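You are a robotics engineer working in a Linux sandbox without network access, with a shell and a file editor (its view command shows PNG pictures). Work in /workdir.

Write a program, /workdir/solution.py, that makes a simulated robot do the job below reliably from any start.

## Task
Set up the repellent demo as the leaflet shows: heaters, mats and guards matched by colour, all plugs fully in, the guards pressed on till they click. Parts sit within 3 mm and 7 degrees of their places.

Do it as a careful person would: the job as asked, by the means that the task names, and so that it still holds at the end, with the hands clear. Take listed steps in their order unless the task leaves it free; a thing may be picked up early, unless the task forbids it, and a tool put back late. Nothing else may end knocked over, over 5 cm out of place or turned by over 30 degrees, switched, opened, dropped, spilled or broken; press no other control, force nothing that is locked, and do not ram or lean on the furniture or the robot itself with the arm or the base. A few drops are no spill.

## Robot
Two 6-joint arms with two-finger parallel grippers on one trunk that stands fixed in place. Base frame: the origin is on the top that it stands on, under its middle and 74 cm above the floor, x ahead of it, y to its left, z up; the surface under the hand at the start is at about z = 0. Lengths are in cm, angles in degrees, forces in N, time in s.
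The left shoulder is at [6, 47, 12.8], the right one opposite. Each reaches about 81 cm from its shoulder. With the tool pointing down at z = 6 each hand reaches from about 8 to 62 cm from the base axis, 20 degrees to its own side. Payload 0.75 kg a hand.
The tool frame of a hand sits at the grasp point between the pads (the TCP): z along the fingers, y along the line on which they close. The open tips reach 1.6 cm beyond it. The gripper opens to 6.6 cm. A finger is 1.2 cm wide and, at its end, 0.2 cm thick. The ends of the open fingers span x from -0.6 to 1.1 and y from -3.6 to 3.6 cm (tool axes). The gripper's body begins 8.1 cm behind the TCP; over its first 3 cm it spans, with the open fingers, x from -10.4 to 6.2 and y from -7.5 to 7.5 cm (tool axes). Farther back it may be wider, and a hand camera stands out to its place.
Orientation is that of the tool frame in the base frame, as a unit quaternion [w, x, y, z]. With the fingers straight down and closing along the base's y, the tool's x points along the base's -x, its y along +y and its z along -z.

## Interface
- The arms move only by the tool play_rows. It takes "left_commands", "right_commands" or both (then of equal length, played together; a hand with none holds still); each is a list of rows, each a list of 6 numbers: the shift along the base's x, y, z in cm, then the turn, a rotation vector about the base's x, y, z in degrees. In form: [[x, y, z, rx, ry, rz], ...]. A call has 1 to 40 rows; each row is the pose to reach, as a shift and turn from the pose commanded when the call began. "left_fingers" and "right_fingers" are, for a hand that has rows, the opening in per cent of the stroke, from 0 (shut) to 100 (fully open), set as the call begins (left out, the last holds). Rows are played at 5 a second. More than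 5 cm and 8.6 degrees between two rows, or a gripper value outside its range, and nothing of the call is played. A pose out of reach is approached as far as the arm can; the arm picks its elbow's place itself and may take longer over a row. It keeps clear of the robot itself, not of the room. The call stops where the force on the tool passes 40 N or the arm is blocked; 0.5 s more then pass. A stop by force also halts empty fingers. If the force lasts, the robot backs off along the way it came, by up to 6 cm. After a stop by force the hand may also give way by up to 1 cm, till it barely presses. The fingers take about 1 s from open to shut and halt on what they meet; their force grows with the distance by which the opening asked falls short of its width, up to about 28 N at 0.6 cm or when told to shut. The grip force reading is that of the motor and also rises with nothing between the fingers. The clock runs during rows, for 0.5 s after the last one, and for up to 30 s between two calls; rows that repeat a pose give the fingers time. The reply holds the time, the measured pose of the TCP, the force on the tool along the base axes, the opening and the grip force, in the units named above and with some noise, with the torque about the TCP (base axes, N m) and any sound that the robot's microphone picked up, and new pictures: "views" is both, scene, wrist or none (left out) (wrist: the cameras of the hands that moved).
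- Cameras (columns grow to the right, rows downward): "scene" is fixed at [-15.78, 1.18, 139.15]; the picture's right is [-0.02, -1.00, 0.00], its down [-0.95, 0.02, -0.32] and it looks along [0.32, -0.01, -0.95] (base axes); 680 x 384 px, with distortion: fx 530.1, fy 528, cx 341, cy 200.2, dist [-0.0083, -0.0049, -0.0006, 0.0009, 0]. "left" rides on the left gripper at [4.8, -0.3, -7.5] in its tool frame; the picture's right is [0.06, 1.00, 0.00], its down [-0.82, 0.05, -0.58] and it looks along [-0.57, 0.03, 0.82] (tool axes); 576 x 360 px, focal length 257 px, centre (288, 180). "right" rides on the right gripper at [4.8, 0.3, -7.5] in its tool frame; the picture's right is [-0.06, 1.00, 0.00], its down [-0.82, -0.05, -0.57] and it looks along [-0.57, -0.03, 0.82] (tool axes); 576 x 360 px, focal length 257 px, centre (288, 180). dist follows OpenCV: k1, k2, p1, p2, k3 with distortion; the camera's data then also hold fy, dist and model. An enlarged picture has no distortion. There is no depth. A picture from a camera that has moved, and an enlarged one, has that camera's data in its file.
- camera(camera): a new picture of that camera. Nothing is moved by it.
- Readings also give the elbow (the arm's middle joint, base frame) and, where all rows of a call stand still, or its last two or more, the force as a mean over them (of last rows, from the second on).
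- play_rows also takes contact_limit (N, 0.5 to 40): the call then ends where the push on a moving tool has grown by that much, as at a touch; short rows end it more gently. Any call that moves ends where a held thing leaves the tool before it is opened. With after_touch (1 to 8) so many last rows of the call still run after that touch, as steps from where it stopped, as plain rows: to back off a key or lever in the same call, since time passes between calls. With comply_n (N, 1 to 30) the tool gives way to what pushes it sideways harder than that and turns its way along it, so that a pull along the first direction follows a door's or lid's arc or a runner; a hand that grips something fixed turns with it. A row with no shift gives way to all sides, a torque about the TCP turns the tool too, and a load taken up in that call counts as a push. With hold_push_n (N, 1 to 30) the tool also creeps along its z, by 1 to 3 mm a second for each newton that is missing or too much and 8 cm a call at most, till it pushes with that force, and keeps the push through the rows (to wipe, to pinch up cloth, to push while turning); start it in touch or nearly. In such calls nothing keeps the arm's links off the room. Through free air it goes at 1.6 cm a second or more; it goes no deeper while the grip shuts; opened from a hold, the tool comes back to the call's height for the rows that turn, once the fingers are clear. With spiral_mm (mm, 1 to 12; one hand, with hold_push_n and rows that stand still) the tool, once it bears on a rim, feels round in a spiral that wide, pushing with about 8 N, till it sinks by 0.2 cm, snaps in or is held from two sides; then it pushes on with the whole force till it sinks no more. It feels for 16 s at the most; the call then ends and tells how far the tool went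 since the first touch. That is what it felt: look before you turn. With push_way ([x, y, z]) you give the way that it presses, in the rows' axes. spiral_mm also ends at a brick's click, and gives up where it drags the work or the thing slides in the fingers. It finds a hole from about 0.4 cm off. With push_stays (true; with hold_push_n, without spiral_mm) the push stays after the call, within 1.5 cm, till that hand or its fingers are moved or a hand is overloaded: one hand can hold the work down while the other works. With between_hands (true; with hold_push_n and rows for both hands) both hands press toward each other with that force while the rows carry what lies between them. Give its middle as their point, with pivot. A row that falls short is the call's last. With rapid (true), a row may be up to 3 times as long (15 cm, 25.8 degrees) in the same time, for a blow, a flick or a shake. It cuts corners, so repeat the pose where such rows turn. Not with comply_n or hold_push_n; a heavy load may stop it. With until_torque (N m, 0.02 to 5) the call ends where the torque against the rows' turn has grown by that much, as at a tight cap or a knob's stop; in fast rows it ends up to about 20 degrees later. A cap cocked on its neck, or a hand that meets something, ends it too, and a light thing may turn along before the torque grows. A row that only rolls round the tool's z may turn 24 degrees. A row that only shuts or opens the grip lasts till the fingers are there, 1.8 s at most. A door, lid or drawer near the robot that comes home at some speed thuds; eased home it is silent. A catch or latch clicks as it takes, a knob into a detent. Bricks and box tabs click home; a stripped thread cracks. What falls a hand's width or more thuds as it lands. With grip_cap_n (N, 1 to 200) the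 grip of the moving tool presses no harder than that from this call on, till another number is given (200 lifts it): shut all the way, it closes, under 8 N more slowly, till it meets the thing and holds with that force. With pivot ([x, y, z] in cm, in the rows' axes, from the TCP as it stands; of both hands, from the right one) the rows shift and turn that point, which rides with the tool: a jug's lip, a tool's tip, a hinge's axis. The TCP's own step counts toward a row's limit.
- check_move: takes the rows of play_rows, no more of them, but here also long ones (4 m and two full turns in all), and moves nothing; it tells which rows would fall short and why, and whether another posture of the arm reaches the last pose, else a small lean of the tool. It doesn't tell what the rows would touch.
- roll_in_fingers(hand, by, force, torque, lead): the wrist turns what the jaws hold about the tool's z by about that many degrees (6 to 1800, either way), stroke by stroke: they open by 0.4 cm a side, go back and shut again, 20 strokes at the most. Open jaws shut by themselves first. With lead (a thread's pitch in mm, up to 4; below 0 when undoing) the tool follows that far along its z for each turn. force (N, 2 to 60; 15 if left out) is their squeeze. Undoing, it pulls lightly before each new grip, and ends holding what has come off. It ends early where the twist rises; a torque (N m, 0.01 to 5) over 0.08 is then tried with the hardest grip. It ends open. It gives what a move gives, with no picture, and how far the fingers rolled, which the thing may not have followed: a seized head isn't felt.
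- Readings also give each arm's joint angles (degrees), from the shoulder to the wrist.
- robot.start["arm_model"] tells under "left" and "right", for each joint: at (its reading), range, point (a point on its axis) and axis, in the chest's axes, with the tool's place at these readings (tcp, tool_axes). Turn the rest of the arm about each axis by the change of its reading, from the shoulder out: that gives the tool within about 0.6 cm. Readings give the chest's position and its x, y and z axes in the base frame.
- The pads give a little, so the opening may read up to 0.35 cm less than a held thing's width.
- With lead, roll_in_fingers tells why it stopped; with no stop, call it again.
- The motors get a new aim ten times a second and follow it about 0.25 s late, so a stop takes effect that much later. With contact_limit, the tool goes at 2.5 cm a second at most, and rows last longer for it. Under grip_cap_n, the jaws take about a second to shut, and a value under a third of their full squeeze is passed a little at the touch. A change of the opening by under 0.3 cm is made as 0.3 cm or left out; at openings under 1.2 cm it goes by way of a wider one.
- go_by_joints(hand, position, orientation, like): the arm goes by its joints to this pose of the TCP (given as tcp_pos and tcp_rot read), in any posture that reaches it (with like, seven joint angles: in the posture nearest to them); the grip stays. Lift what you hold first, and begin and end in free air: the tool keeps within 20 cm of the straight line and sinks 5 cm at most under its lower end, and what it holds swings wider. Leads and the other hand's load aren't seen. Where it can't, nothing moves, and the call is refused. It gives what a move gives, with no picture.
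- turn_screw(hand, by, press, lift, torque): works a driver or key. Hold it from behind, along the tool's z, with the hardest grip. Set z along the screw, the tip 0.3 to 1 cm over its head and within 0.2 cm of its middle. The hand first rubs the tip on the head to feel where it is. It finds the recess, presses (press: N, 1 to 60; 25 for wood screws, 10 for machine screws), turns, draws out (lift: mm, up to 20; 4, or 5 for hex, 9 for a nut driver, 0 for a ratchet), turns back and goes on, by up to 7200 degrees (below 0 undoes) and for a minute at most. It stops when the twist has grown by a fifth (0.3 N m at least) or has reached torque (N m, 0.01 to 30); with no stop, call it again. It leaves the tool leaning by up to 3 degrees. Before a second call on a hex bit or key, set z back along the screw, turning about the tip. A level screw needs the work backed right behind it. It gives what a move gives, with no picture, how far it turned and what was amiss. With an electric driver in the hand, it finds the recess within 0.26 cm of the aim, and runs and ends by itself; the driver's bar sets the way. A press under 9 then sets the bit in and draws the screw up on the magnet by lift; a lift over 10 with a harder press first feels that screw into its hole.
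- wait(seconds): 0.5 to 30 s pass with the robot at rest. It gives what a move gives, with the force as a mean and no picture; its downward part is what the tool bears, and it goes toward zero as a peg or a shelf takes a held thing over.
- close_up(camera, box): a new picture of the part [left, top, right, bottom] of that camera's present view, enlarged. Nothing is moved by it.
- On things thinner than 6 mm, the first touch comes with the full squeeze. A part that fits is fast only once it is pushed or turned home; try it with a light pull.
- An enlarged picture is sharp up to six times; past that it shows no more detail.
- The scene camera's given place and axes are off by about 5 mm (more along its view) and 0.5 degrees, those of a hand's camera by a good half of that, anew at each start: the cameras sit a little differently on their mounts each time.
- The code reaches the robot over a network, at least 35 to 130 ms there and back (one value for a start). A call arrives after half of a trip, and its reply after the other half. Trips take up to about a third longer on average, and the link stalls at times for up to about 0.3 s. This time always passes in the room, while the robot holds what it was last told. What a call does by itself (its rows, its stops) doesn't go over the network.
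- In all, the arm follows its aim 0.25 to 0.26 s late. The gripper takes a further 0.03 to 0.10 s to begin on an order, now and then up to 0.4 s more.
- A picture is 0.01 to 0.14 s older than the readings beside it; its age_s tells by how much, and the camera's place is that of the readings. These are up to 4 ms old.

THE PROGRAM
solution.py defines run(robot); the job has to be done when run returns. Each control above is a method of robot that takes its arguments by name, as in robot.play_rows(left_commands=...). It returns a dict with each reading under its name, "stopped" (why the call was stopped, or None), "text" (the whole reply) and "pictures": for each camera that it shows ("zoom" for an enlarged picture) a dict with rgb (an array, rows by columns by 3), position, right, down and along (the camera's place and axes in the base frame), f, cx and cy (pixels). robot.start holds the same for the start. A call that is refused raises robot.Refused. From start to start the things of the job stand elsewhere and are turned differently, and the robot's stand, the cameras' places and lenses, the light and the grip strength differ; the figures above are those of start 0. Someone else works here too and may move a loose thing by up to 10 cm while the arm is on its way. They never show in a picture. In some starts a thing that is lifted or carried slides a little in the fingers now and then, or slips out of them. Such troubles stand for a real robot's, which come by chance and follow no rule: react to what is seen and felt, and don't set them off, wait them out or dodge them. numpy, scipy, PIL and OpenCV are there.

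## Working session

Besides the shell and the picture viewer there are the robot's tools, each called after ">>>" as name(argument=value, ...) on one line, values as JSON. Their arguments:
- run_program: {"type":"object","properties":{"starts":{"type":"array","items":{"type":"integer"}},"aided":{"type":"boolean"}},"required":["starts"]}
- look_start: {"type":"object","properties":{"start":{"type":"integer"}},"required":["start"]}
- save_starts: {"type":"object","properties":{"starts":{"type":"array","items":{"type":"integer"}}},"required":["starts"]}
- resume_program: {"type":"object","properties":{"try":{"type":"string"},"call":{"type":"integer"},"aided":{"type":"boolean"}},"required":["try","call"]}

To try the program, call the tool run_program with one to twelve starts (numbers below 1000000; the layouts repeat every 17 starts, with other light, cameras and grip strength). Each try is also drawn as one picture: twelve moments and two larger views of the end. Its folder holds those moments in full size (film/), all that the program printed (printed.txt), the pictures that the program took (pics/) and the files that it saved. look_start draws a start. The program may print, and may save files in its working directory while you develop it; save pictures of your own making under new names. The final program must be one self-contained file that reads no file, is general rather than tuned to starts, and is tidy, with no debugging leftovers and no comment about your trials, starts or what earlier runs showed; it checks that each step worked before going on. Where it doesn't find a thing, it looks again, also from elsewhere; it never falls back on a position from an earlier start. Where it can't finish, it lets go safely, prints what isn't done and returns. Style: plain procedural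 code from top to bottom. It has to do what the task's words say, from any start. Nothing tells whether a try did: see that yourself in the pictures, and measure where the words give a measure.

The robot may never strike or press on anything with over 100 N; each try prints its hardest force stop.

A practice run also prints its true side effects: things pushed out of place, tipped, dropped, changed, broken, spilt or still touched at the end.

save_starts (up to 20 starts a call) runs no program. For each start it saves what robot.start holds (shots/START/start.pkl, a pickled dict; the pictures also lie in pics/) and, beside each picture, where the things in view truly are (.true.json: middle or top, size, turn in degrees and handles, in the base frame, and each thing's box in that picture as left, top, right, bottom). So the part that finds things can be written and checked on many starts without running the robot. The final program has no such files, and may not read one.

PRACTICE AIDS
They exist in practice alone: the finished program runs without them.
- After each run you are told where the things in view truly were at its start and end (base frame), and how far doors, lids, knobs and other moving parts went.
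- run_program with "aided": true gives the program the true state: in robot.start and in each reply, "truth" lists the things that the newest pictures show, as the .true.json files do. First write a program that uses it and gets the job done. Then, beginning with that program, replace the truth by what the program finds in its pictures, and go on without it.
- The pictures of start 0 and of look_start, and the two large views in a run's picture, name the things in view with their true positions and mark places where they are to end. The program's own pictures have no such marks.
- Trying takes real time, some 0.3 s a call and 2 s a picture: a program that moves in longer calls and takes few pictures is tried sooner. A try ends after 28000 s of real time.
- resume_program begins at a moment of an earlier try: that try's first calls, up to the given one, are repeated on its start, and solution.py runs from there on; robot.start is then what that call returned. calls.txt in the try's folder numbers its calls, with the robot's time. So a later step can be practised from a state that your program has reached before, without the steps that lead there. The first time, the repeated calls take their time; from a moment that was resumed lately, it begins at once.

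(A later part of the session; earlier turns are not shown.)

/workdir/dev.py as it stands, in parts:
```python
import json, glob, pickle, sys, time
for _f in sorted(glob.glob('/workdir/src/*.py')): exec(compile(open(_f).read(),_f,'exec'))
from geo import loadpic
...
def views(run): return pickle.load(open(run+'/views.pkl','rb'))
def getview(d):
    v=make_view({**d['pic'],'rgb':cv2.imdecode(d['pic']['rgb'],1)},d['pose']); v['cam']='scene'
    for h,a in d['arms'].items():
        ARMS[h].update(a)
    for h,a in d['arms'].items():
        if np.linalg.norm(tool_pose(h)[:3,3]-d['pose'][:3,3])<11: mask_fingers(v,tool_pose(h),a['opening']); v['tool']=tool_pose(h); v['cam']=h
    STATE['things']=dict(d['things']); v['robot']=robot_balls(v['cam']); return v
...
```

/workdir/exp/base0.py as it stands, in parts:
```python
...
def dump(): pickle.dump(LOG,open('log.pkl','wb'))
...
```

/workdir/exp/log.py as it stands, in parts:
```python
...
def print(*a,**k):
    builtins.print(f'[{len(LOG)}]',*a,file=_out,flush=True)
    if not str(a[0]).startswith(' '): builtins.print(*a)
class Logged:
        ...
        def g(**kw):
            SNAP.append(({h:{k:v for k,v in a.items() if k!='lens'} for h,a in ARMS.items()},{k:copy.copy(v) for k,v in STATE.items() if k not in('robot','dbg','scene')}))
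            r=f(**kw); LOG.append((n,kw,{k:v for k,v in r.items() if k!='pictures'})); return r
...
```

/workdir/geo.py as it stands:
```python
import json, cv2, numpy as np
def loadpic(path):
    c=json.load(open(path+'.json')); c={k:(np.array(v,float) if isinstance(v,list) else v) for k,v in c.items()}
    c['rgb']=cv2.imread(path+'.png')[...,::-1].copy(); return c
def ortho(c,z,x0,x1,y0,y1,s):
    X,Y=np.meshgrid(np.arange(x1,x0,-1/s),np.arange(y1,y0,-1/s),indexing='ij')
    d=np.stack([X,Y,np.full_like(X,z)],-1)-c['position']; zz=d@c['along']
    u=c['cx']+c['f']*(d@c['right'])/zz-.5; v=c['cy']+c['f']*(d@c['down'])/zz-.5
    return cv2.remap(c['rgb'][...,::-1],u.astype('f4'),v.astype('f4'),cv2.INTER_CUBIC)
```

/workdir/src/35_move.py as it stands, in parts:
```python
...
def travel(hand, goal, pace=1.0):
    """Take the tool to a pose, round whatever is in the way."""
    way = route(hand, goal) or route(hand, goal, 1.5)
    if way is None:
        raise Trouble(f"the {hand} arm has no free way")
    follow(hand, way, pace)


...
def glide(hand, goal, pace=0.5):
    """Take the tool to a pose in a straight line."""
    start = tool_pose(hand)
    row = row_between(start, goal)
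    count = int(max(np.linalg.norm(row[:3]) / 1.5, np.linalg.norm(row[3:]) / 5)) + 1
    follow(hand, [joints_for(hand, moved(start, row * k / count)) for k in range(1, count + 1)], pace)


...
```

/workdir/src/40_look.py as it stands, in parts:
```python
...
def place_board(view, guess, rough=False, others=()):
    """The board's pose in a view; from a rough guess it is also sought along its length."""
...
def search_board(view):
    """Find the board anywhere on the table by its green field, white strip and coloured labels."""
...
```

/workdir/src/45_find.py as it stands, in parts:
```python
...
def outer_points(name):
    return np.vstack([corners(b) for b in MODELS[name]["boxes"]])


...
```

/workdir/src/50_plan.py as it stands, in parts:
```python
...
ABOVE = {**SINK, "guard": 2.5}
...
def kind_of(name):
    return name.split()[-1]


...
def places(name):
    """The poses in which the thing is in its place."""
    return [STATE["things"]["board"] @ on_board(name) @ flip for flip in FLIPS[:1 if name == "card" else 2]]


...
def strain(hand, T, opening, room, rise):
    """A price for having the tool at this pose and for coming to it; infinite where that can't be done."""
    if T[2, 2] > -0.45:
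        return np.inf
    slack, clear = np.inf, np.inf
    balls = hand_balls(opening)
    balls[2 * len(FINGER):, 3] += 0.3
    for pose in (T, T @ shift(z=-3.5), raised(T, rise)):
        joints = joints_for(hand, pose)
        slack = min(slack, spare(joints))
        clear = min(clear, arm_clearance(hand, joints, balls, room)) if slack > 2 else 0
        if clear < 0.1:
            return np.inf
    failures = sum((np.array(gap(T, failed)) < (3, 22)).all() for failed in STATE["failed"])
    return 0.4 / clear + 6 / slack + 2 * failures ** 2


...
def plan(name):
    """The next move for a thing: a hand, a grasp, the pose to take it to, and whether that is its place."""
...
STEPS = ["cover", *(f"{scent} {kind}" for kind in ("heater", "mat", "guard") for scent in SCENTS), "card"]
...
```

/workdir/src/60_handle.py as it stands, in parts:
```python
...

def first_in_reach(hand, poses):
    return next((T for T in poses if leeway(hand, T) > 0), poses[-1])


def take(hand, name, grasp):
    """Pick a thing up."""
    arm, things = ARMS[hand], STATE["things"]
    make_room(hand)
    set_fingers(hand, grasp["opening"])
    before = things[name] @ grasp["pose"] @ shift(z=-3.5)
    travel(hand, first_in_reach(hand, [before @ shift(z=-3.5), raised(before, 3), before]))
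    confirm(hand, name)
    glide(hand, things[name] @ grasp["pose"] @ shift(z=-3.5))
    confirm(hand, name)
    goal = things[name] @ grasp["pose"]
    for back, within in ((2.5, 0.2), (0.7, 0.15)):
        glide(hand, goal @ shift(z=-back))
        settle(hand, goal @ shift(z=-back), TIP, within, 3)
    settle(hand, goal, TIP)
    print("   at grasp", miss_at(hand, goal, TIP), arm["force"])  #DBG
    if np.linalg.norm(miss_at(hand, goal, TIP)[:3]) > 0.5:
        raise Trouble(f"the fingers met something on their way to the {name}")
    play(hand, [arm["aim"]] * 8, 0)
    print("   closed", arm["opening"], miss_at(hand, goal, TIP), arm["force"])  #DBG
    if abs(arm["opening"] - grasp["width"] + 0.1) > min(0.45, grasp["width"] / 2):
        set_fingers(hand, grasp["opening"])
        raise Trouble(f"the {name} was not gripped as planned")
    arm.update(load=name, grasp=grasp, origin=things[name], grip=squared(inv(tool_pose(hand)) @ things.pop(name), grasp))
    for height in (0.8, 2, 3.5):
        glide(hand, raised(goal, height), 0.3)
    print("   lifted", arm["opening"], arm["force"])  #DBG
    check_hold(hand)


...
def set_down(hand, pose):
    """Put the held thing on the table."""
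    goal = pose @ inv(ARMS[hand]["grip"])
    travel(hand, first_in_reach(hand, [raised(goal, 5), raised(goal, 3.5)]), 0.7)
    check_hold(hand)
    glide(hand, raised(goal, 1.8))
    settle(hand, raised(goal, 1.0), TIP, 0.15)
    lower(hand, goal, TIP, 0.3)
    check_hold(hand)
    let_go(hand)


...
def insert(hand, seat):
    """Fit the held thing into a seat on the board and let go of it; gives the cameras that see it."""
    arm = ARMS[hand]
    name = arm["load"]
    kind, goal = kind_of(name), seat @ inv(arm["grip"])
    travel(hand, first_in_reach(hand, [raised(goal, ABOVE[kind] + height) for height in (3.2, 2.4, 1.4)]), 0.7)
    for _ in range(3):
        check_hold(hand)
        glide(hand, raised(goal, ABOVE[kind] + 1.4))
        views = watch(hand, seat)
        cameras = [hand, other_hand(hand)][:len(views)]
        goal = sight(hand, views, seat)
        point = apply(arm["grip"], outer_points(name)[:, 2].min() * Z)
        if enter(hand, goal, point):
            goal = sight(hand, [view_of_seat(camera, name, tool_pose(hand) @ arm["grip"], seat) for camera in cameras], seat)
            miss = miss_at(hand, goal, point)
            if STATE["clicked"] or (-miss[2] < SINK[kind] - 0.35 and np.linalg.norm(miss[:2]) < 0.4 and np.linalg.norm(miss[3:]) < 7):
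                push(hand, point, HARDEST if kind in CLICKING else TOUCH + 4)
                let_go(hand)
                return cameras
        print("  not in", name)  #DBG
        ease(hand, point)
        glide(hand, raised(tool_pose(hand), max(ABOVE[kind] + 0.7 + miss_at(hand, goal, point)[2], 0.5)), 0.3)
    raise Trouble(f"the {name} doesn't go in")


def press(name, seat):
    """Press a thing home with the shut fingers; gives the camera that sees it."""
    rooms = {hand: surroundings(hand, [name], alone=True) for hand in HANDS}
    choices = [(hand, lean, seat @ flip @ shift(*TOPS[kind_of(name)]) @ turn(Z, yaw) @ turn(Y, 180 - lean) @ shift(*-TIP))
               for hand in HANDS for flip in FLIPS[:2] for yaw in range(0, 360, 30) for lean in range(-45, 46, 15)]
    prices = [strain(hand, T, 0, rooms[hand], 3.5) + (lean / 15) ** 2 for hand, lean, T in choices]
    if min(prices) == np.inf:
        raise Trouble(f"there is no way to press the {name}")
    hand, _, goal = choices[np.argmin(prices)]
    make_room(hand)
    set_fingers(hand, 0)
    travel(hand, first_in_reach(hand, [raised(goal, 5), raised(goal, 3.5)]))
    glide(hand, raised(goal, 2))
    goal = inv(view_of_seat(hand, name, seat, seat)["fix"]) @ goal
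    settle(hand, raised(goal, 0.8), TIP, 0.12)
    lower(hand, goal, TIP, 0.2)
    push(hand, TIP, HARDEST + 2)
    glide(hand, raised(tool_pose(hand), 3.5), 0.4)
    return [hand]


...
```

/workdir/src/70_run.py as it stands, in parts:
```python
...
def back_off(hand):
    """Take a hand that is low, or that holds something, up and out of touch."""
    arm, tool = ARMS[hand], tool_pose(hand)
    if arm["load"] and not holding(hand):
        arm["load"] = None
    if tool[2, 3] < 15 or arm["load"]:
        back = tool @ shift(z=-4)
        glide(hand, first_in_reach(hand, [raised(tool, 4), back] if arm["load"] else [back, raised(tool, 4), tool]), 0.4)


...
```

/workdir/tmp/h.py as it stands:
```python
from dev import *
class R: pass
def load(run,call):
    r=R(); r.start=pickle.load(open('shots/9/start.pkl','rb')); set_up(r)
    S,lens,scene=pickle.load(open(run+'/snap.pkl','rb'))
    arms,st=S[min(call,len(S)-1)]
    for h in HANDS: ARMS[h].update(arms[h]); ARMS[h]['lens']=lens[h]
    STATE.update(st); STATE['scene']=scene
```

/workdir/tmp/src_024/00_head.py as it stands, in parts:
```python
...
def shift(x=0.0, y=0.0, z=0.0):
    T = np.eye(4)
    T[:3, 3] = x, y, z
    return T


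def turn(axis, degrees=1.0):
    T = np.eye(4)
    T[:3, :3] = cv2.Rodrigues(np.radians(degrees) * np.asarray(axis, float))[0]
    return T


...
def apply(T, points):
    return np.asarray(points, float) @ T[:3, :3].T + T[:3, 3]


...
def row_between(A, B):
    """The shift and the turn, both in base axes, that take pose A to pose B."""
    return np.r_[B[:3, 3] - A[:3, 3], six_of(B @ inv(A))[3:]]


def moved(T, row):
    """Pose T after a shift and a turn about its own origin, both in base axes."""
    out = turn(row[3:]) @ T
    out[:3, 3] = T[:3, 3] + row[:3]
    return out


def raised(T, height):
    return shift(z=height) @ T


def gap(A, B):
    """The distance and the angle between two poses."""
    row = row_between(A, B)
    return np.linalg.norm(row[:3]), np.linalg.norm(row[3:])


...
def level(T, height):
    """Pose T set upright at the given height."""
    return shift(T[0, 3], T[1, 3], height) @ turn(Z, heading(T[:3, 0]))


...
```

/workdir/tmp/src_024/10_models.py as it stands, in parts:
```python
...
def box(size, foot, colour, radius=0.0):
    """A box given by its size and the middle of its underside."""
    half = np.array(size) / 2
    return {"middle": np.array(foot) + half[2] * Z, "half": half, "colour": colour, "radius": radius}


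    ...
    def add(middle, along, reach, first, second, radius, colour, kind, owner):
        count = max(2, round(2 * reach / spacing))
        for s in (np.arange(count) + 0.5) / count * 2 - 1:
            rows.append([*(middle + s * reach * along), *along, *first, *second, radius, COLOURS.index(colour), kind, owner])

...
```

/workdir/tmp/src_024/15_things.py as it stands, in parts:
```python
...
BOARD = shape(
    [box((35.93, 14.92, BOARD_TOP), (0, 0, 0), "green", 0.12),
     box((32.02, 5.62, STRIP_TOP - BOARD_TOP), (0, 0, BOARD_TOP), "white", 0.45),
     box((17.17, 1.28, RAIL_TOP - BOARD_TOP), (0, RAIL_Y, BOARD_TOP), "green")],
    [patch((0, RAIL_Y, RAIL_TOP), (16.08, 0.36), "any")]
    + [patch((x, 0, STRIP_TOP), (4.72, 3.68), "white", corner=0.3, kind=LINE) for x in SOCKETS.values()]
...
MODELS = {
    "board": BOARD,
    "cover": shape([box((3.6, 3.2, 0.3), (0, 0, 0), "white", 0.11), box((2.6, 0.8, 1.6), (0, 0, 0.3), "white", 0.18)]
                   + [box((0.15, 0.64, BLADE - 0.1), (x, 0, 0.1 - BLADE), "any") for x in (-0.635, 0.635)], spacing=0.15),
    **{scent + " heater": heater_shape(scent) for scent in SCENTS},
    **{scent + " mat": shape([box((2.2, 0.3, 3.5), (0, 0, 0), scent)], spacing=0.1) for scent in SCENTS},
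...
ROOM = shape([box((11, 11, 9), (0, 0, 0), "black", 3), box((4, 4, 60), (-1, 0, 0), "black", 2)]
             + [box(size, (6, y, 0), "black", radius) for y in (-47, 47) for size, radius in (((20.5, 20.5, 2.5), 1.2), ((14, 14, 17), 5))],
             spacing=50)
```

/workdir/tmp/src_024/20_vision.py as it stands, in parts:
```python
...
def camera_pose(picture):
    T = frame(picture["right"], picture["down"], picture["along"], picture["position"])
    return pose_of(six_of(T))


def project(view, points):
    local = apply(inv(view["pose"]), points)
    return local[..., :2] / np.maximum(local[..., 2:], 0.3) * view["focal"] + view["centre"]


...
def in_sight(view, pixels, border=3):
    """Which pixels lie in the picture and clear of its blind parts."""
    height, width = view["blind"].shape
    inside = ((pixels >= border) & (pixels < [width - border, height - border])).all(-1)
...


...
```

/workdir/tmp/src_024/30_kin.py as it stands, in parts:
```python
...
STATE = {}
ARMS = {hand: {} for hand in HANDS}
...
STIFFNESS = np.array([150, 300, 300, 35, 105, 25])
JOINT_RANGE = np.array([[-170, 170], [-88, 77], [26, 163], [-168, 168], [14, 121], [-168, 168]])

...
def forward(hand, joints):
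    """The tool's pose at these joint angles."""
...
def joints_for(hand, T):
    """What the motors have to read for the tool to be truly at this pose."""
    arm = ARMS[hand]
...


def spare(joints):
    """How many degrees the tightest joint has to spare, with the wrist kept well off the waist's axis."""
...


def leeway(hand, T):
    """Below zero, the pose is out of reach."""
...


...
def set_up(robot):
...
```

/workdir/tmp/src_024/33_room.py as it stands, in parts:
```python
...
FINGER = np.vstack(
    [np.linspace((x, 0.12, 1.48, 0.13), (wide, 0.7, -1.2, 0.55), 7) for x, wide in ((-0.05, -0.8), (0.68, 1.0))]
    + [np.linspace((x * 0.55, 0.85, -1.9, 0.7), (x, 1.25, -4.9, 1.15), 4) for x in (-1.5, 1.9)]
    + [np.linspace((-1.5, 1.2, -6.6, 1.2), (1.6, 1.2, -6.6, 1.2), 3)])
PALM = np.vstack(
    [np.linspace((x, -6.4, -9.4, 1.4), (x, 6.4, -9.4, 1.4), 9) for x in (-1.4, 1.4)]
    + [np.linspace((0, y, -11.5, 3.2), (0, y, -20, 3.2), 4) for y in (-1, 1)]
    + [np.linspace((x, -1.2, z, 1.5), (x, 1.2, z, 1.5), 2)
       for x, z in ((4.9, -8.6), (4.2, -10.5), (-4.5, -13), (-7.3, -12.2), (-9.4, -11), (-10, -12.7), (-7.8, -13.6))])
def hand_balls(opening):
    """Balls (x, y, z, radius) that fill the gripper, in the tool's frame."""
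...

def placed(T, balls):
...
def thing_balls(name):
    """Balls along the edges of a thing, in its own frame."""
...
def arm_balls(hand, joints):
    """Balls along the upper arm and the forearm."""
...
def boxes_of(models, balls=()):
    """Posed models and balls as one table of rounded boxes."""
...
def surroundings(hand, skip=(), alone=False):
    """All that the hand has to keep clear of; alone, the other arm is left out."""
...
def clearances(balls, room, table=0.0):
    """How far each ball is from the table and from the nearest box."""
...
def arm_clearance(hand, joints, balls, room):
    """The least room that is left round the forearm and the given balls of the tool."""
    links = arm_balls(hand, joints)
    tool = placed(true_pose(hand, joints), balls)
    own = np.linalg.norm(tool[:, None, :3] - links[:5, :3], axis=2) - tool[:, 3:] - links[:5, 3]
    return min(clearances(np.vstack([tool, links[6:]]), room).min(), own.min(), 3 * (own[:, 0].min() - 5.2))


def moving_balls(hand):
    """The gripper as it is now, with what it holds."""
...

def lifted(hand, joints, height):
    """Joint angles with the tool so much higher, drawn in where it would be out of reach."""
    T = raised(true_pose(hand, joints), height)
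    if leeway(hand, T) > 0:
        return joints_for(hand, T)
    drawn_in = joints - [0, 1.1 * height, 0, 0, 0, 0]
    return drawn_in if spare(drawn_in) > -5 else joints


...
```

```bash
cd /workdir; cat > tmp/t20.py <<'E'
exec(open('tmp/h.py').read())
r=R(); r.start=pickle.load(open('shots/0/start.pkl','rb')); set_up(r)
B,F=pickle.load(open('tmp/self.pkl','rb')); balls=hand_balls(6.6)
bd=[(h,b+(a-b)*min(s/gap(forward(h,a),forward(h,b))[0],1.)) for h,a,b,s in B if b[2]>100]
def feats(h,q):
    links=arm_balls(h,q); tool=placed(forward(h,q),balls); sh=ARMS[h]['shoulder']
    own=np.linalg.norm(tool[:,None,:3]-links[:5,:3],axis=2)-tool[:,3:]-links[:5,3]
    return tool-np.r_[sh[:2],0,0],own.min(),own[:,0].min()
FB=[feats(*x) for x in bd]; FF=[feats(*x) for x in F]
def d(F,x):
    P=np.array([f[0] for f in F]); o=np.array([f[1] for f in F])
    e=np.abs(P[...,:3]-[x[0],0,0])-[x[1],x[2],x[3]]; a=(np.linalg.norm(np.maximum(e,0),axis=2)+np.minimum(e.max(2),0)-P[...,3]).min(1)-x[4]
    return np.minimum(a,o-x[5])
best=min((least_squares(lambda x:np.r_[d(FB,x),np.minimum(d(FF,x),0)],np.array([0,3,3,4,9,2.])+np.random.default_rng(k).normal(0,1,6),loss='soft_l1',f_scale=.3) for k in range(8)),key=lambda s:s.cost)
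x=best.x; print(x,best.cost,np.percentile(d(FB,x),[0,3,10,50,90,97,100]),np.percentile(d(FF,x),[0,1,3]))
print('own.min at feasible ends',np.percentile([f[1] for f in FF],[0,1,3,10]))
E
./py tmp/t20.py
```

```text
[ 0.1   3.33  2.91  4.48  7.8  -1.08] 27.48903466115385 [-2.31 -1.39 -0.74  0.03  0.84  1.21  1.96] [-1.99 -0.44 -0.03]
own.min at feasible ends [-0.95  0.44  1.28  3.75]
```

```bash
cd /workdir; python3 - <<'E'
def sub(f,a,b):
    f='/workdir/src/'+f; s=open(f).read(); assert s.count(a)==1,(f,a,s.count(a)); open(f,'w').write(s.replace(a,b))
sub('15_things.py','''             + [box(size, (6, y, 0), "black", radius) for y in (-47, 47) for size, radius in (((20.5, 20.5, 2.5), 1.2), ((14, 14, 17), 5))],
''','''             + [box(size, (6, y, z), "black", radius) for y in (-47, 47)
                for size, z, radius in (((20.5, 20.5, 2.5), 0, 1.2), ((14, 14, 17), 0, 5), ((22.6, 21.8, 25), -12.5, 8))],
''')
sub('33_room.py','''own.min(), 3 * (own[:, 0].min() - 5.2))''','''own.min())''')
sub('30_kin.py','''[[-170, 170], [-88, 77], [26, 163], [-168, 168], [14, 121], [-168, 168]]''','''[[-170, 170], [-88, 77], [26, 163], [-171, 171], [14, 122], [-172, 172]]''')
sub('50_plan.py','''    slack, clear = np.inf, np.inf
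    balls = hand_balls(opening)
    balls[2 * len(FINGER):, 3] += 0.3
    for pose in (T, T @ shift(z=-3.5), raised(T, rise)):
        joints = joints_for(hand, pose)
        slack = min(slack, spare(joints))
        clear = min(clear, arm_clearance(hand, joints, balls, room)) if slack > 2 else 0
        if clear < 0.1:
            return np.inf
    failures = sum((np.array(gap(T, failed)) < (3, 22)).all() for failed in STATE["failed"])
    return 0.4 / clear + 6 / slack + 2 * failures ** 2
''','''    fingers, least = hand_balls(opening)[:2 * len(FINGER)], np.full(3, np.inf)
    for pose in (T, T @ shift(z=-3.5), raised(T, rise), T @ shift(z=-1.75)):
        joints = joints_for(hand, pose)
        least = np.minimum(least, [spare(joints), clearances(placed(pose, fingers), room).min(), np.inf])
        least[2] = min(least[2], arm_clearance(hand, joints, PALM, room)) if (least[:2] > (2, 0.1)).all() else 0
        if least[2] < 0.5:
            return np.inf
    failures = sum((np.array(gap(T, failed)) < (3, 22)).all() for failed in STATE["failed"])
    return (np.array([6, 0.4, 2]) / least).sum() + 4 * failures ** 2
''')
sub('33_room.py','''def lifted(hand''','''def stand_off(hand, near, choices):
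    """The first of the poses that is in reach and has a free straight way to a near one; else that one."""
    room, balls = surroundings(hand), moving_balls(hand)
    need = min(arm_clearance(hand, joints_for(hand, near), balls, room) - 0.15, 1)
    for T in choices:
        way = [joints_for(hand, moved(near, share * row_between(near, T))) for share in (0.25, 0.5, 0.75, 1)]
        if all(spare(joints) > 0 and arm_clearance(hand, joints, balls, room) > need for joints in way):
            return T
    return near


def lifted(hand''')
sub('60_handle.py','''def first_in_reach(hand, poses):
    return next((T for T in poses if leeway(hand, T) > 0), poses[-1])


''','')
sub('60_handle.py','first_in_reach(hand, [before @ shift(z=-3.5), raised(before, 3), before])','stand_off(hand, before, [before @ shift(z=-3.5), raised(before, 3)])')
sub('60_handle.py','first_in_reach(hand, [raised(goal, 5), raised(goal, 3.5)]), 0.7)','stand_off(hand, raised(goal, 3.5), [raised(goal, 5)]), 0.7)')
sub('60_handle.py','first_in_reach(hand, [raised(goal, 5), raised(goal, 3.5)]))','stand_off(hand, raised(goal, 3.5), [raised(goal, 5)]))')
sub('60_handle.py','''    travel(hand, first_in_reach(hand, [raised(goal, ABOVE[kind] + height) for height in (3.2, 2.4, 1.4)]), 0.7)
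''','''    over = raised(goal, ABOVE[kind] + 1.4)
    travel(hand, stand_off(hand, over, [raised(over, 1.8), raised(over, 1)]), 0.7)
''')
sub('70_run.py','''        glide(hand, first_in_reach(hand, [raised(tool, 4), back] if arm["load"] else [back, raised(tool, 4), tool]), 0.4)
''','''        glide(hand, stand_off(hand, tool, [raised(tool, 4), back] if arm["load"] else [back, raised(tool, 4)]), 0.4)
''')
E
cat > tmp/t21.py <<'E'
# planner on the known layouts (arg2=0) or on shaken ones
exec(open('tmp/h.py').read())
r=R(); r.start=pickle.load(open('shots/0/start.pkl','rb')); set_up(r)
part,shake=int(sys.argv[1]),int(sys.argv[2]); rng=np.random.default_rng(part+10*shake); bad=[]
for f in sorted(glob.glob('tmp/poses*.pkl'))[part::2]:
  for rep in range(max(shake,1)):
    P=pickle.load(open(f,'rb'))
    if shake:
      for name in STEPS:
        mid=apply(P[name],MODELS[name]['boxes'][0]['middle'])
        if kind_of(name) in('mat','card') or apply(P[name],outer_points(name))[:,2].min()>.4: continue
        for _ in range(50):
            T=shift(*(mid+np.r_[rng.normal(0,3,2),0]))@turn(Z,rng.uniform(0,360))@shift(*-mid)@P[name]
            room=boxes_of([(ROOM,np.eye(4))]+[(MODELS[n],Q) for n,Q in P.items() if n!=name])
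            if clearances(placed(T,thing_balls(name)),room,-9).min()>1.5: P[name]=T; break
    STATE.update(things=dict(P),done=[],failed=[]); t0=time.time(); out=[]
    for name in STEPS:
        s=f"{name[:1]}{name.split()[-1][:1]}"
        for k in range(4):
            if shake and kind_of(name) in('mat','card'): final=True; STATE['things'][name]=places(name)[0]; break
            try: hand,g,goal,final=plan(name)[:4]
            except Trouble: final=False; break
            s+=f"{g['tilt']:.0f}({STATE['price']:.0f})" if final else '+'
            STATE['things'][name]=goal
            if final: break
        if not final:
            s+='NONE'+str(STATE['things'][name][:2,3].round()); bad.append((name,dict(STATE['things']),list(STATE['done']))); STATE['things'][name]=places(name)[0]
        STATE['done'].append(name); out.append(s)
    print(f[9:11],' '.join(out if not shake else [s for s in out if 'NONE' in s or '++' in s]),f'{time.time()-t0:.0f}s',flush=True)
pickle.dump(bad,open(f'tmp/bad{shake}_{part}.pkl','wb'))
E
time ./par tmp/t21.py 0
```

```text
18 cc0(2) lh35(4) ih40(5) rh+30(5) lm+0(2) im+10(2) rm0(3) lg45(7) ig+5(2) rg55(8) cc35(4) 5s
20 cc20(2) lh+30(4) ih30(5) rh45(6) lm20(5) im0(4) rm0(3) lg40(7) ig45(7) rg40(6) cc10(1) 3s
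23 cc10(2) lh35(5) ih50(7) rh+30(5) lm35(5) im15(4) rm0(3) lg+0(2) ig50(7) rg45(7) cc15(2) 4s
28 cc15(2) lh+30(4) ih50(8) rh+30(4) lm15(4) im0(3) rm0(3) lg40(7) ig+45(8) rg45(6) cc5(1) 5s
32 cc5(2) lh10(2) ih+30(4) rh+30(4) lm35(5) im15(4) rm0(3) lg+0(2) ig40(6) rg40(6) cc15(1) 5s
19 cc0(1) lh+30(4) ih+35(4) rh+30(4) lm0(3) im0(3) rm0(3) lg0(2) ig40(6) rg+40(6) cc0(1) 5s
22 cc10(2) lh50(7) ih40(6) rh30(4) lm35(5) im15(4) rm0(3) lg+0(2) ig40(7) rg35(6) cc15(1) 4s
26 cc15(2) lh0(1) ih30(4) rh+35(4) lm15(4) im0(3) rm0(3) lg50(9) ig+40(6) rg+40(6) cc5(1) 5s
31 cc5(1) lh5(2) ih30(4) rh+30(4) lm15(4) im0(3) rm0(3) lg55(11) ig35(6) rg+40(6) cc5(1) 5s
33 cc10(2) lh+35(4) ih+30(4) rh50(8) lm35(5) im15(4) rm0(3) lg+0(1) ig45(7) rg55(8) cc15(1) 6s
real	0m25.863s
user	0m48.528s
sys	0m0.060s
```

```bash
cd /workdir; cat > tmp/t22.py <<'E'
from dev import *
import re,os
have={int(f[9:11])%17 for f in glob.glob('tmp/poses*.pkl')}
for run in sorted(glob.glob('runs/02[56]_*')):
    n=int(run[-2:])
    if n%17 in have or n==56: continue
    have.add(n%17); S=pickle.load(open(run+'/snap.pkl','rb'))[0]; P=None; seen=set()
    for l in open(run+'/trace.txt'):
        m=re.match(r'\[(\d+)\]\s+inspect ([a-z ]+) \[',l)
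        if m and int(m[1])<len(S):
            T=S[int(m[1])][1]['things']
            if P is None: P=dict(T)
            if m[2] not in seen and m[2] in T: P[m[2]]=T[m[2]]; seen.add(m[2])
    P.pop('unseen',None); print(n,[s for s in STEPS if s not in P]); pickle.dump(P,open(f'tmp/poses{n}.pkl','wb'))
E
./py tmp/t22.py; grep -n "unseen" src/*.py; sed -i "s/glob.glob('tmp\/poses\*.pkl'))\[part::2\]/glob.glob('tmp\/poses*.pkl'))[part::2]/" tmp/t21.py; ./par tmp/t21.py 0 | grep "^[45]"; time ./par tmp/t21.py 4 | grep NONE
```

```text
42 []
44 []
46 []
47 []
51 []
55 []
58 []
src/15_things.py:66:    "unseen": shape([box((70, 140, 13), (25, 0, 0), "any"), box((30, 80, 27), (67, 0, 0), "any")], spacing=50),
src/40_look.py:133:    things["unseen"] = np.eye(4)
src/45_find.py:151:    return [(MODELS[other], T) for other, T in STATE["things"].items() if other not in (name, "unseen")]
src/45_find.py:259:    things["unseen"] = np.eye(4)
42 cc10(2) lh35(6) ih35(5) rh30(6) lm40(5) im15(5) rm0(5) lg+0(2) ig55(10) rg45(9) cc15(1) 3s
46 cc10(2) lh10(2) ih0(1) rh30(5) lm40(5) im15(4) rm0(4) lg+40(6) ig50(7) rg+40(6) cc15(1) 5s
51 cc15(2) lh50(8) ih+30(4) rh+30(5) lm30(4) im15(4) rm0(3) lg+45(7) ig+40(6) rg40(8) cc15(1) 7s
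58 cc5(2) lh40(5) ih15(2) rh+35(4) lm15(4) im0(3) rm0(3) lg+40(6) ig50(8) rg55(10) cc0(1) 5s
44 cc25(3) lh40(9) ih35(5) rh50(9) lm35(5) im15(5) rm0(3) lg+0(2) ig+40(6) rg+40(6) cc15(2) 6s
47 cc10(2) lh55(8) ih0(2) rh50(8) lm35(5) im15(5) rm0(4) lg+0(2) ig40(8) rg55(9) cc15(1) 5s
55 cc0(1) lh+30(5) ih45(7) rh50(9) lm0(3) im0(3) rm0(3) lg45(8) igNONE[ 20. -48.] rg35(6) cc0(1) 5s
real	3m15.873s
user	5m58.921s
sys	0m0.085s
```

```bash
cd /workdir; cat > tmp/t23.py <<'E'
exec(open('tmp/h.py').read())
r=R(); r.start=pickle.load(open('shots/0/start.pkl','rb')); set_up(r)
for run in sorted(glob.glob('runs/02[56]_*'))[int(sys.argv[1])::2]:
    V=views(run); n=int(run[-2:]); tb=V[-1]['things'].get('board',shift(32,0)@turn(Z,-90))
    if n==56: tb=shift(32,0)@turn(Z,-90)
    out=[]
    for d in [V[2]]+[d for d in V if 'unseen' in d['things'] and d['pic']['rgb'] is not None and abs(d['pic']['f']-257)<25 and d['pose'][2,3]>36]:
        v=getview(d); raw=camera_pose(d['pic']); 
        if d is not V[2] and in_sight(v,project(v,apply(tb,BOARD['point']))).mean()<.8: continue
        v['pose']=raw; f=search_board(v)
        g=place_board(v,f['pose'],True)
        out.append(f"{f['share']:.2f}>{g['share']:.2f}/{g['count']:.0f}:{gap(level(g['pose'],0),tb)[0]:.1f}")
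    print(n,' '.join(out),flush=True)
E
time ./par tmp/t23.py
```

```text
42 0.72>0.72/634:3.0 0.91>0.91/769:1.2 0.85>0.84/657:1.0
44 0.88>0.88/786:0.8 0.83>0.83/725:0.4 0.75>0.75/655:0.1 0.71>0.71/592:0.5
46 0.88>0.88/784:0.5 0.91>0.91/785:3.3
48 0.75>0.76/633:1.2 0.80>0.81/642:2.1 0.88>0.88/731:2.1
50 0.87>0.87/775:0.6 0.75>0.85/744:4.5 0.78>0.78/598:2.4 0.53>0.63/540:5.1 0.63>0.63/589:2.5
52 0.54>0.50/443:2.8 0.93>0.93/764:0.2 0.93>0.93/653:0.2
54 0.84>0.84/789:1.3 0.85>0.85/740:3.2 0.84>0.87/703:4.8
56 0.18>0.25/198:29.9
58 0.90>0.90/844:1.3 0.88>0.89/735:1.5
43 0.90>0.90/841:0.9 0.92>0.91/704:1.8 0.86>0.86/671:2.3
45 0.88>0.88/827:1.1 0.84>0.84/720:2.3
47 0.85>0.84/755:0.7 0.83>0.83/733:2.3 0.67>0.77/590:4.1
49 0.90>0.90/847:1.3 0.84>0.84/722:2.2 0.88>0.88/742:1.3 0.75>0.75/662:1.3
51 0.88>0.88/825:0.6 0.83>0.83/714:1.1 0.86>0.86/653:2.4
53 0.83>0.83/738:1.4 0.83>0.83/640:0.9 0.67>0.67/590:2.4 0.81>0.81/683:0.7 0.77>0.77/570:0.9 0.81>0.81/622:0.6
55 0.89>0.89/838:1.4 0.85>0.86/734:1.6 0.90>0.90/684:2.2
57 0.83>0.82/773:2.2 0.87>0.87/764:0.2
59 0.84>0.83/743:0.9 0.88>0.88/753:1.4 0.85>0.85/615:1.3
real	0m22.417s
user	0m42.926s
sys	0m0.276s
```

```bash
cd /workdir && wc -l src/* && cat build
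```

```text
  100 src/00_head.py
   47 src/10_models.py
   71 src/15_things.py
  202 src/20_vision.py
   93 src/30_kin.py
  126 src/33_room.py
  150 src/35_move.py
  199 src/40_look.py
  313 src/45_find.py
  128 src/50_plan.py
  336 src/60_handle.py
   59 src/70_run.py
 1824 total
#!/bin/bash
# ./build final | ./build [exp file]
if [ "$1" = final ]; then cat src/*.py | grep -v '#DBG' > solution.py; else cat src/*.py $1 exp/log.py > solution.py; fi
python3 -m py_compile solution.py && wc -l solution.py
```

```bash
cd /workdir && cat src/00_head.py src/10_models.py src/15_things.py
```

```text
"""Set up the repellent demo: socket cover, heaters, mats, guards and scent card, in the leaflet's order.

Lengths are in cm, angles in degrees, and a pose is a 4 x 4 matrix in the base frame.
"""
import itertools

import cv2
import numpy as np
from scipy.optimize import least_squares
from scipy.spatial import ConvexHull
from scipy.spatial.transform import Rotation

X, Y, Z = np.eye(3)
HANDS = ("left", "right")
SCENTS = ("lemon", "iris", "rose")
RANDOM = np.random.default_rng(0)


# ---------------------------------------------------------------- poses

def shift(x=0.0, y=0.0, z=0.0):
    T = np.eye(4)
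    T[:3, 3] = x, y, z
    return T


def turn(axis, degrees=1.0):
    T = np.eye(4)
    T[:3, :3] = cv2.Rodrigues(np.radians(degrees) * np.asarray(axis, float))[0]
    return T


def frame(x, y, z, origin):
    T = np.eye(4)
    T[:3] = np.column_stack([x, y, z, origin])
    return T


def inv(T):
    return frame(*T[:3, :3], -T[:3, :3].T @ T[:3, 3])


def apply(T, points):
    return np.asarray(points, float) @ T[:3, :3].T + T[:3, 3]


def unit(v):
    return v / (np.linalg.norm(v, axis=-1, keepdims=True) + 1e-12)


def pose_of(six):
    """The pose of a shift and a rotation vector."""
    return shift(*six[:3]) @ turn(six[3:])


def six_of(T):
    return np.r_[T[:3, 3], Rotation.from_matrix(T[:3, :3]).as_rotvec(degrees=True)]


def row_between(A, B):
    """The shift and the turn, both in base axes, that take pose A to pose B."""
    return np.r_[B[:3, 3] - A[:3, 3], six_of(B @ inv(A))[3:]]


def moved(T, row):
    """Pose T after a shift and a turn about its own origin, both in base axes."""
    out = turn(row[3:]) @ T
    out[:3, 3] = T[:3, 3] + row[:3]
    return out


def raised(T, height):
    return shift(z=height) @ T


def gap(A, B):
    """The distance and the angle between two poses."""
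    row = row_between(A, B)
    return np.linalg.norm(row[:3]), np.linalg.norm(row[3:])


def heading(v):
    return np.degrees(np.arctan2(v[1], v[0]))


def angle(a, b):
    return np.degrees(np.arccos(np.clip(unit(a) @ unit(b), -1, 1)))


def wrap(degrees):
    return (degrees + 180) % 360 - 180


def level(T, height):
    """Pose T set upright at the given height."""
    return shift(T[0, 3], T[1, 3], height) @ turn(Z, heading(T[:3, 0]))


DOWN = turn(Y, 180)


# ---------------------------------------------------------------- shapes of the things

TINTS = {"lemon": (1.31, 1.17, 0.27), "iris": (0.63, 0.51, 1.0), "rose": (1.24, 0.72, 0.97), "green": (0.28, 0.42, 0.28)}
COLOURS = (*TINTS, "white", "grey", "black", "any")
SILHOUETTE, SHARP, PATCH, LINE = range(4)


def box(size, foot, colour, radius=0.0):
    """A box given by its size and the middle of its underside."""
    half = np.array(size) / 2
    return {"middle": np.array(foot) + half[2] * Z, "half": half, "colour": colour, "radius": radius}


def patch(middle, size, colour, normal=Z, along=X, corner=0.0, kind=PATCH):
    """A rectangle printed on a face or cut into it."""
    return {"middle": np.array(middle, float), "half": np.array(size) / 2, "colour": colour, "normal": normal,
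            "along": along, "corner": corner, "kind": kind}


def shape(boxes, patches=(), outline=(), spacing=0.2):
    """A thing made of boxes, patches and black outline strokes, with sample points along all its edges."""
    rows = []

    def add(middle, along, reach, first, second, radius, colour, kind, owner):
        count = max(2, round(2 * reach / spacing))
        for s in (np.arange(count) + 0.5) / count * 2 - 1:
            rows.append([*(middle + s * reach * along), *along, *first, *second, radius, COLOURS.index(colour), kind, owner])

    for owner, b in enumerate(boxes):
        inner = b["half"] - b["radius"]
        for k, s, t in itertools.product(range(3), (-1, 1), (-1, 1)):
            along, first, second = np.roll(np.eye(3), -k, axis=0) * [[1], [s], [t]]
            add(b["middle"] + inner * (first + second), along, inner[k] * 0.92, first, second, b["radius"], b["colour"],
                SILHOUETTE if b["radius"] > 0.1 else SHARP, owner)
    for p in patches:
        axes = p["along"], np.cross(p["normal"], p["along"])
        for k, s in itertools.product((0, 1), (-1, 1)):
            add(p["middle"] + s * p["half"][k] * axes[k], axes[1 - k], 0.85 * p["half"][1 - k] - p["corner"], p["normal"],
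                s * axes[k], 0.0, p["colour"], p["kind"], -1)
    for a, b, facing, outward in outline:
        add((a + b) / 2, unit(b - a), np.linalg.norm(b - a) / 2, facing, outward, 0.0, "black", PATCH, -1)
    rows = np.array(rows)
    return {"boxes": boxes, "patches": patches, "point": rows[:, :3], "along": rows[:, 3:6], "first": rows[:, 6:9], "second": rows[:, 9:12],
            "radius": rows[:, 12], "colour": rows[:, 13].astype(int), "kind": rows[:, 14].astype(int),
            "owner": rows[:, 15].astype(int)}


def finger_outline(opening):
    """The strokes by which the two fingers show against the room in their hand's camera."""
    strokes = []
    for s in (-1, 1):
        near, far, heel, rim, back = (np.array([x, s * (opening / 2 + y), z]) for x, y, z in (
            (0.8, -0.035, 1.6), (-0.17, -0.035, 1.6), (-1.5, 0.343, -2), (0.8, 0.165, 1.6), (1.613, 1.415, -2)))
        for a, b, outward in ((far, near, -s * Y), (far, heel, -s * Y), (rim, back, X)):
            strokes.append((a + 0.1 * (b - a), a + 0.8 * (b - a), unit(X / 2 - Z), outward))
    return shape([], [], strokes, spacing=0.1)


def finger_hulls(opening):
    """Corner points, in the tool's frame, of convex pieces that hold the two fingers."""
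    blade = [(0.8, 0, 1.6), (0.8, 0.2, 1.6), (-0.2, 0, 1.6), (-0.2, 0.2, 1.6), (2.4, 2.4, -4.8), (2.4, 0.1, -4.8),
             (-2.5, 0.55, -4.8), (-2.5, 2.2, -4.8)]
    root = [(2.2, 0.2, -3.7), (2.7, 0.2, -4.0), (2.75, 2.1, -4.0), (3.1, 0.2, -5.0), (3.1, 2.1, -5.0), (2.6, 0.1, -6.8),
            (2.6, 2.1, -6.8), (-2.5, 0.5, -5.0), (-2.5, 2.1, -5.0)]
    return [(np.array(piece) + opening / 2 * Y) * [1, s, 1] for piece in (blade, root) for s in (-1, 1)]


def mask_fingers(view, tool, opening):
    for hull in finger_hulls(opening):
        corners = np.clip(project(view, apply(tool, hull)), -9000, 9000)
        cv2.fillConvexPoly(view["blind"], cv2.convexHull(corners.astype(np.int32)), 1)
    grow = 2 * int(1 + view["focal"][0] / 160) + 1
    view["blind"] = cv2.dilate(view["blind"], np.ones((grow, grow), np.uint8))


BOARD_TOP, STRIP_TOP, RAIL_TOP, RAIL_Y = 0.8, 4.2, 2.55, 6.2
SOCKETS = {"lemon": -11.7, "iris": -3.9, "spare": 3.9, "rose": 11.7}
BOARD = shape(
    [box((35.93, 14.92, BOARD_TOP), (0, 0, 0), "green", 0.12),
     box((32.02, 5.62, STRIP_TOP - BOARD_TOP), (0, 0, BOARD_TOP), "white", 0.45),
     box((17.17, 1.28, RAIL_TOP - BOARD_TOP), (0, RAIL_Y, BOARD_TOP), "green")],
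    [patch((0, RAIL_Y, RAIL_TOP), (16.08, 0.36), "any")]
    + [patch((x, 0, STRIP_TOP), (4.72, 3.68), "white", corner=0.3, kind=LINE) for x in SOCKETS.values()]
    + [patch((x + s, 0, STRIP_TOP), (0.27, 0.8), "black") for x in SOCKETS.values() for s in (-0.635, 0.635)]
    + [patch((x, -5.3, BOARD_TOP), (6.65, 2.66), name if name in TINTS else "white", corner=0.3) for name, x in SOCKETS.items()],
    spacing=0.4)


def heater_shape(colour):
    blades = [box((0.15, 0.64, BLADE - 0.2), (x, 0, 0.2 - BLADE), "any") for x in (-0.635, 0.635)]
    return shape([box((4.4, 5.2, HEATER_TOP), (0, 0, 0), colour, 0.38), box((2.97, 1.18, 0.77), (0, 0, HEATER_TOP), "any")] + blades,
                 [patch((0, 0, HEATER_TOP + 0.77), (2.35, 0.4), "any")])


def guard_shape(colour):
    vents = [patch((x, 0.9 * s, 1.75), (0.21, 1.29), "any", s * Y) for s in (-1, 1) for x in (-0.9, -0.3, 0.3, 0.9)]
    return shape([box((3.6, 1.8, 2.9), (0, 0, 0), colour)], vents, spacing=0.15)


BLADE, HEATER_TOP, COLLAR_TOP = 1.6, 3.4, 4.2
MODELS = {
    "board": BOARD,
    "cover": shape([box((3.6, 3.2, 0.3), (0, 0, 0), "white", 0.11), box((2.6, 0.8, 1.6), (0, 0, 0.3), "white", 0.18)]
                   + [box((0.15, 0.64, BLADE - 0.1), (x, 0, 0.1 - BLADE), "any") for x in (-0.635, 0.635)], spacing=0.15),
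    **{scent + " heater": heater_shape(scent) for scent in SCENTS},
    **{scent + " mat": shape([box((2.2, 0.3, 3.5), (0, 0, 0), scent)], spacing=0.1) for scent in SCENTS},
    **{scent + " guard": guard_shape(scent) for scent in SCENTS},
    "card": shape([box((16, 0.3, 12.5), (0, 0, 0), "green")], spacing=0.3),
    "plug holder": shape([box((14, 15, 2.4), (0, 0, 0), "grey")], spacing=0.4),
    "mat holder": shape([box((18, 10, 2.6), (0, 0, 0), "grey")], spacing=0.4),
    "leaflet": shape([box((42, 0.3, 30), (0, 0, 0), "white")], spacing=0.6),
    "unseen": shape([box((70, 140, 13), (25, 0, 0), "any"), box((30, 80, 27), (67, 0, 0), "any")], spacing=50),
}
ROOM = shape([box((11, 11, 9), (0, 0, 0), "black", 3), box((4, 4, 60), (-1, 0, 0), "black", 2)]
             + [box(size, (6, y, z), "black", radius) for y in (-47, 47)
                for size, z, radius in (((20.5, 20.5, 2.5), 0, 1.2), ((14, 14, 17), 0, 5), ((22.6, 21.8, 25), -12.5, 8))],
             spacing=50)
```

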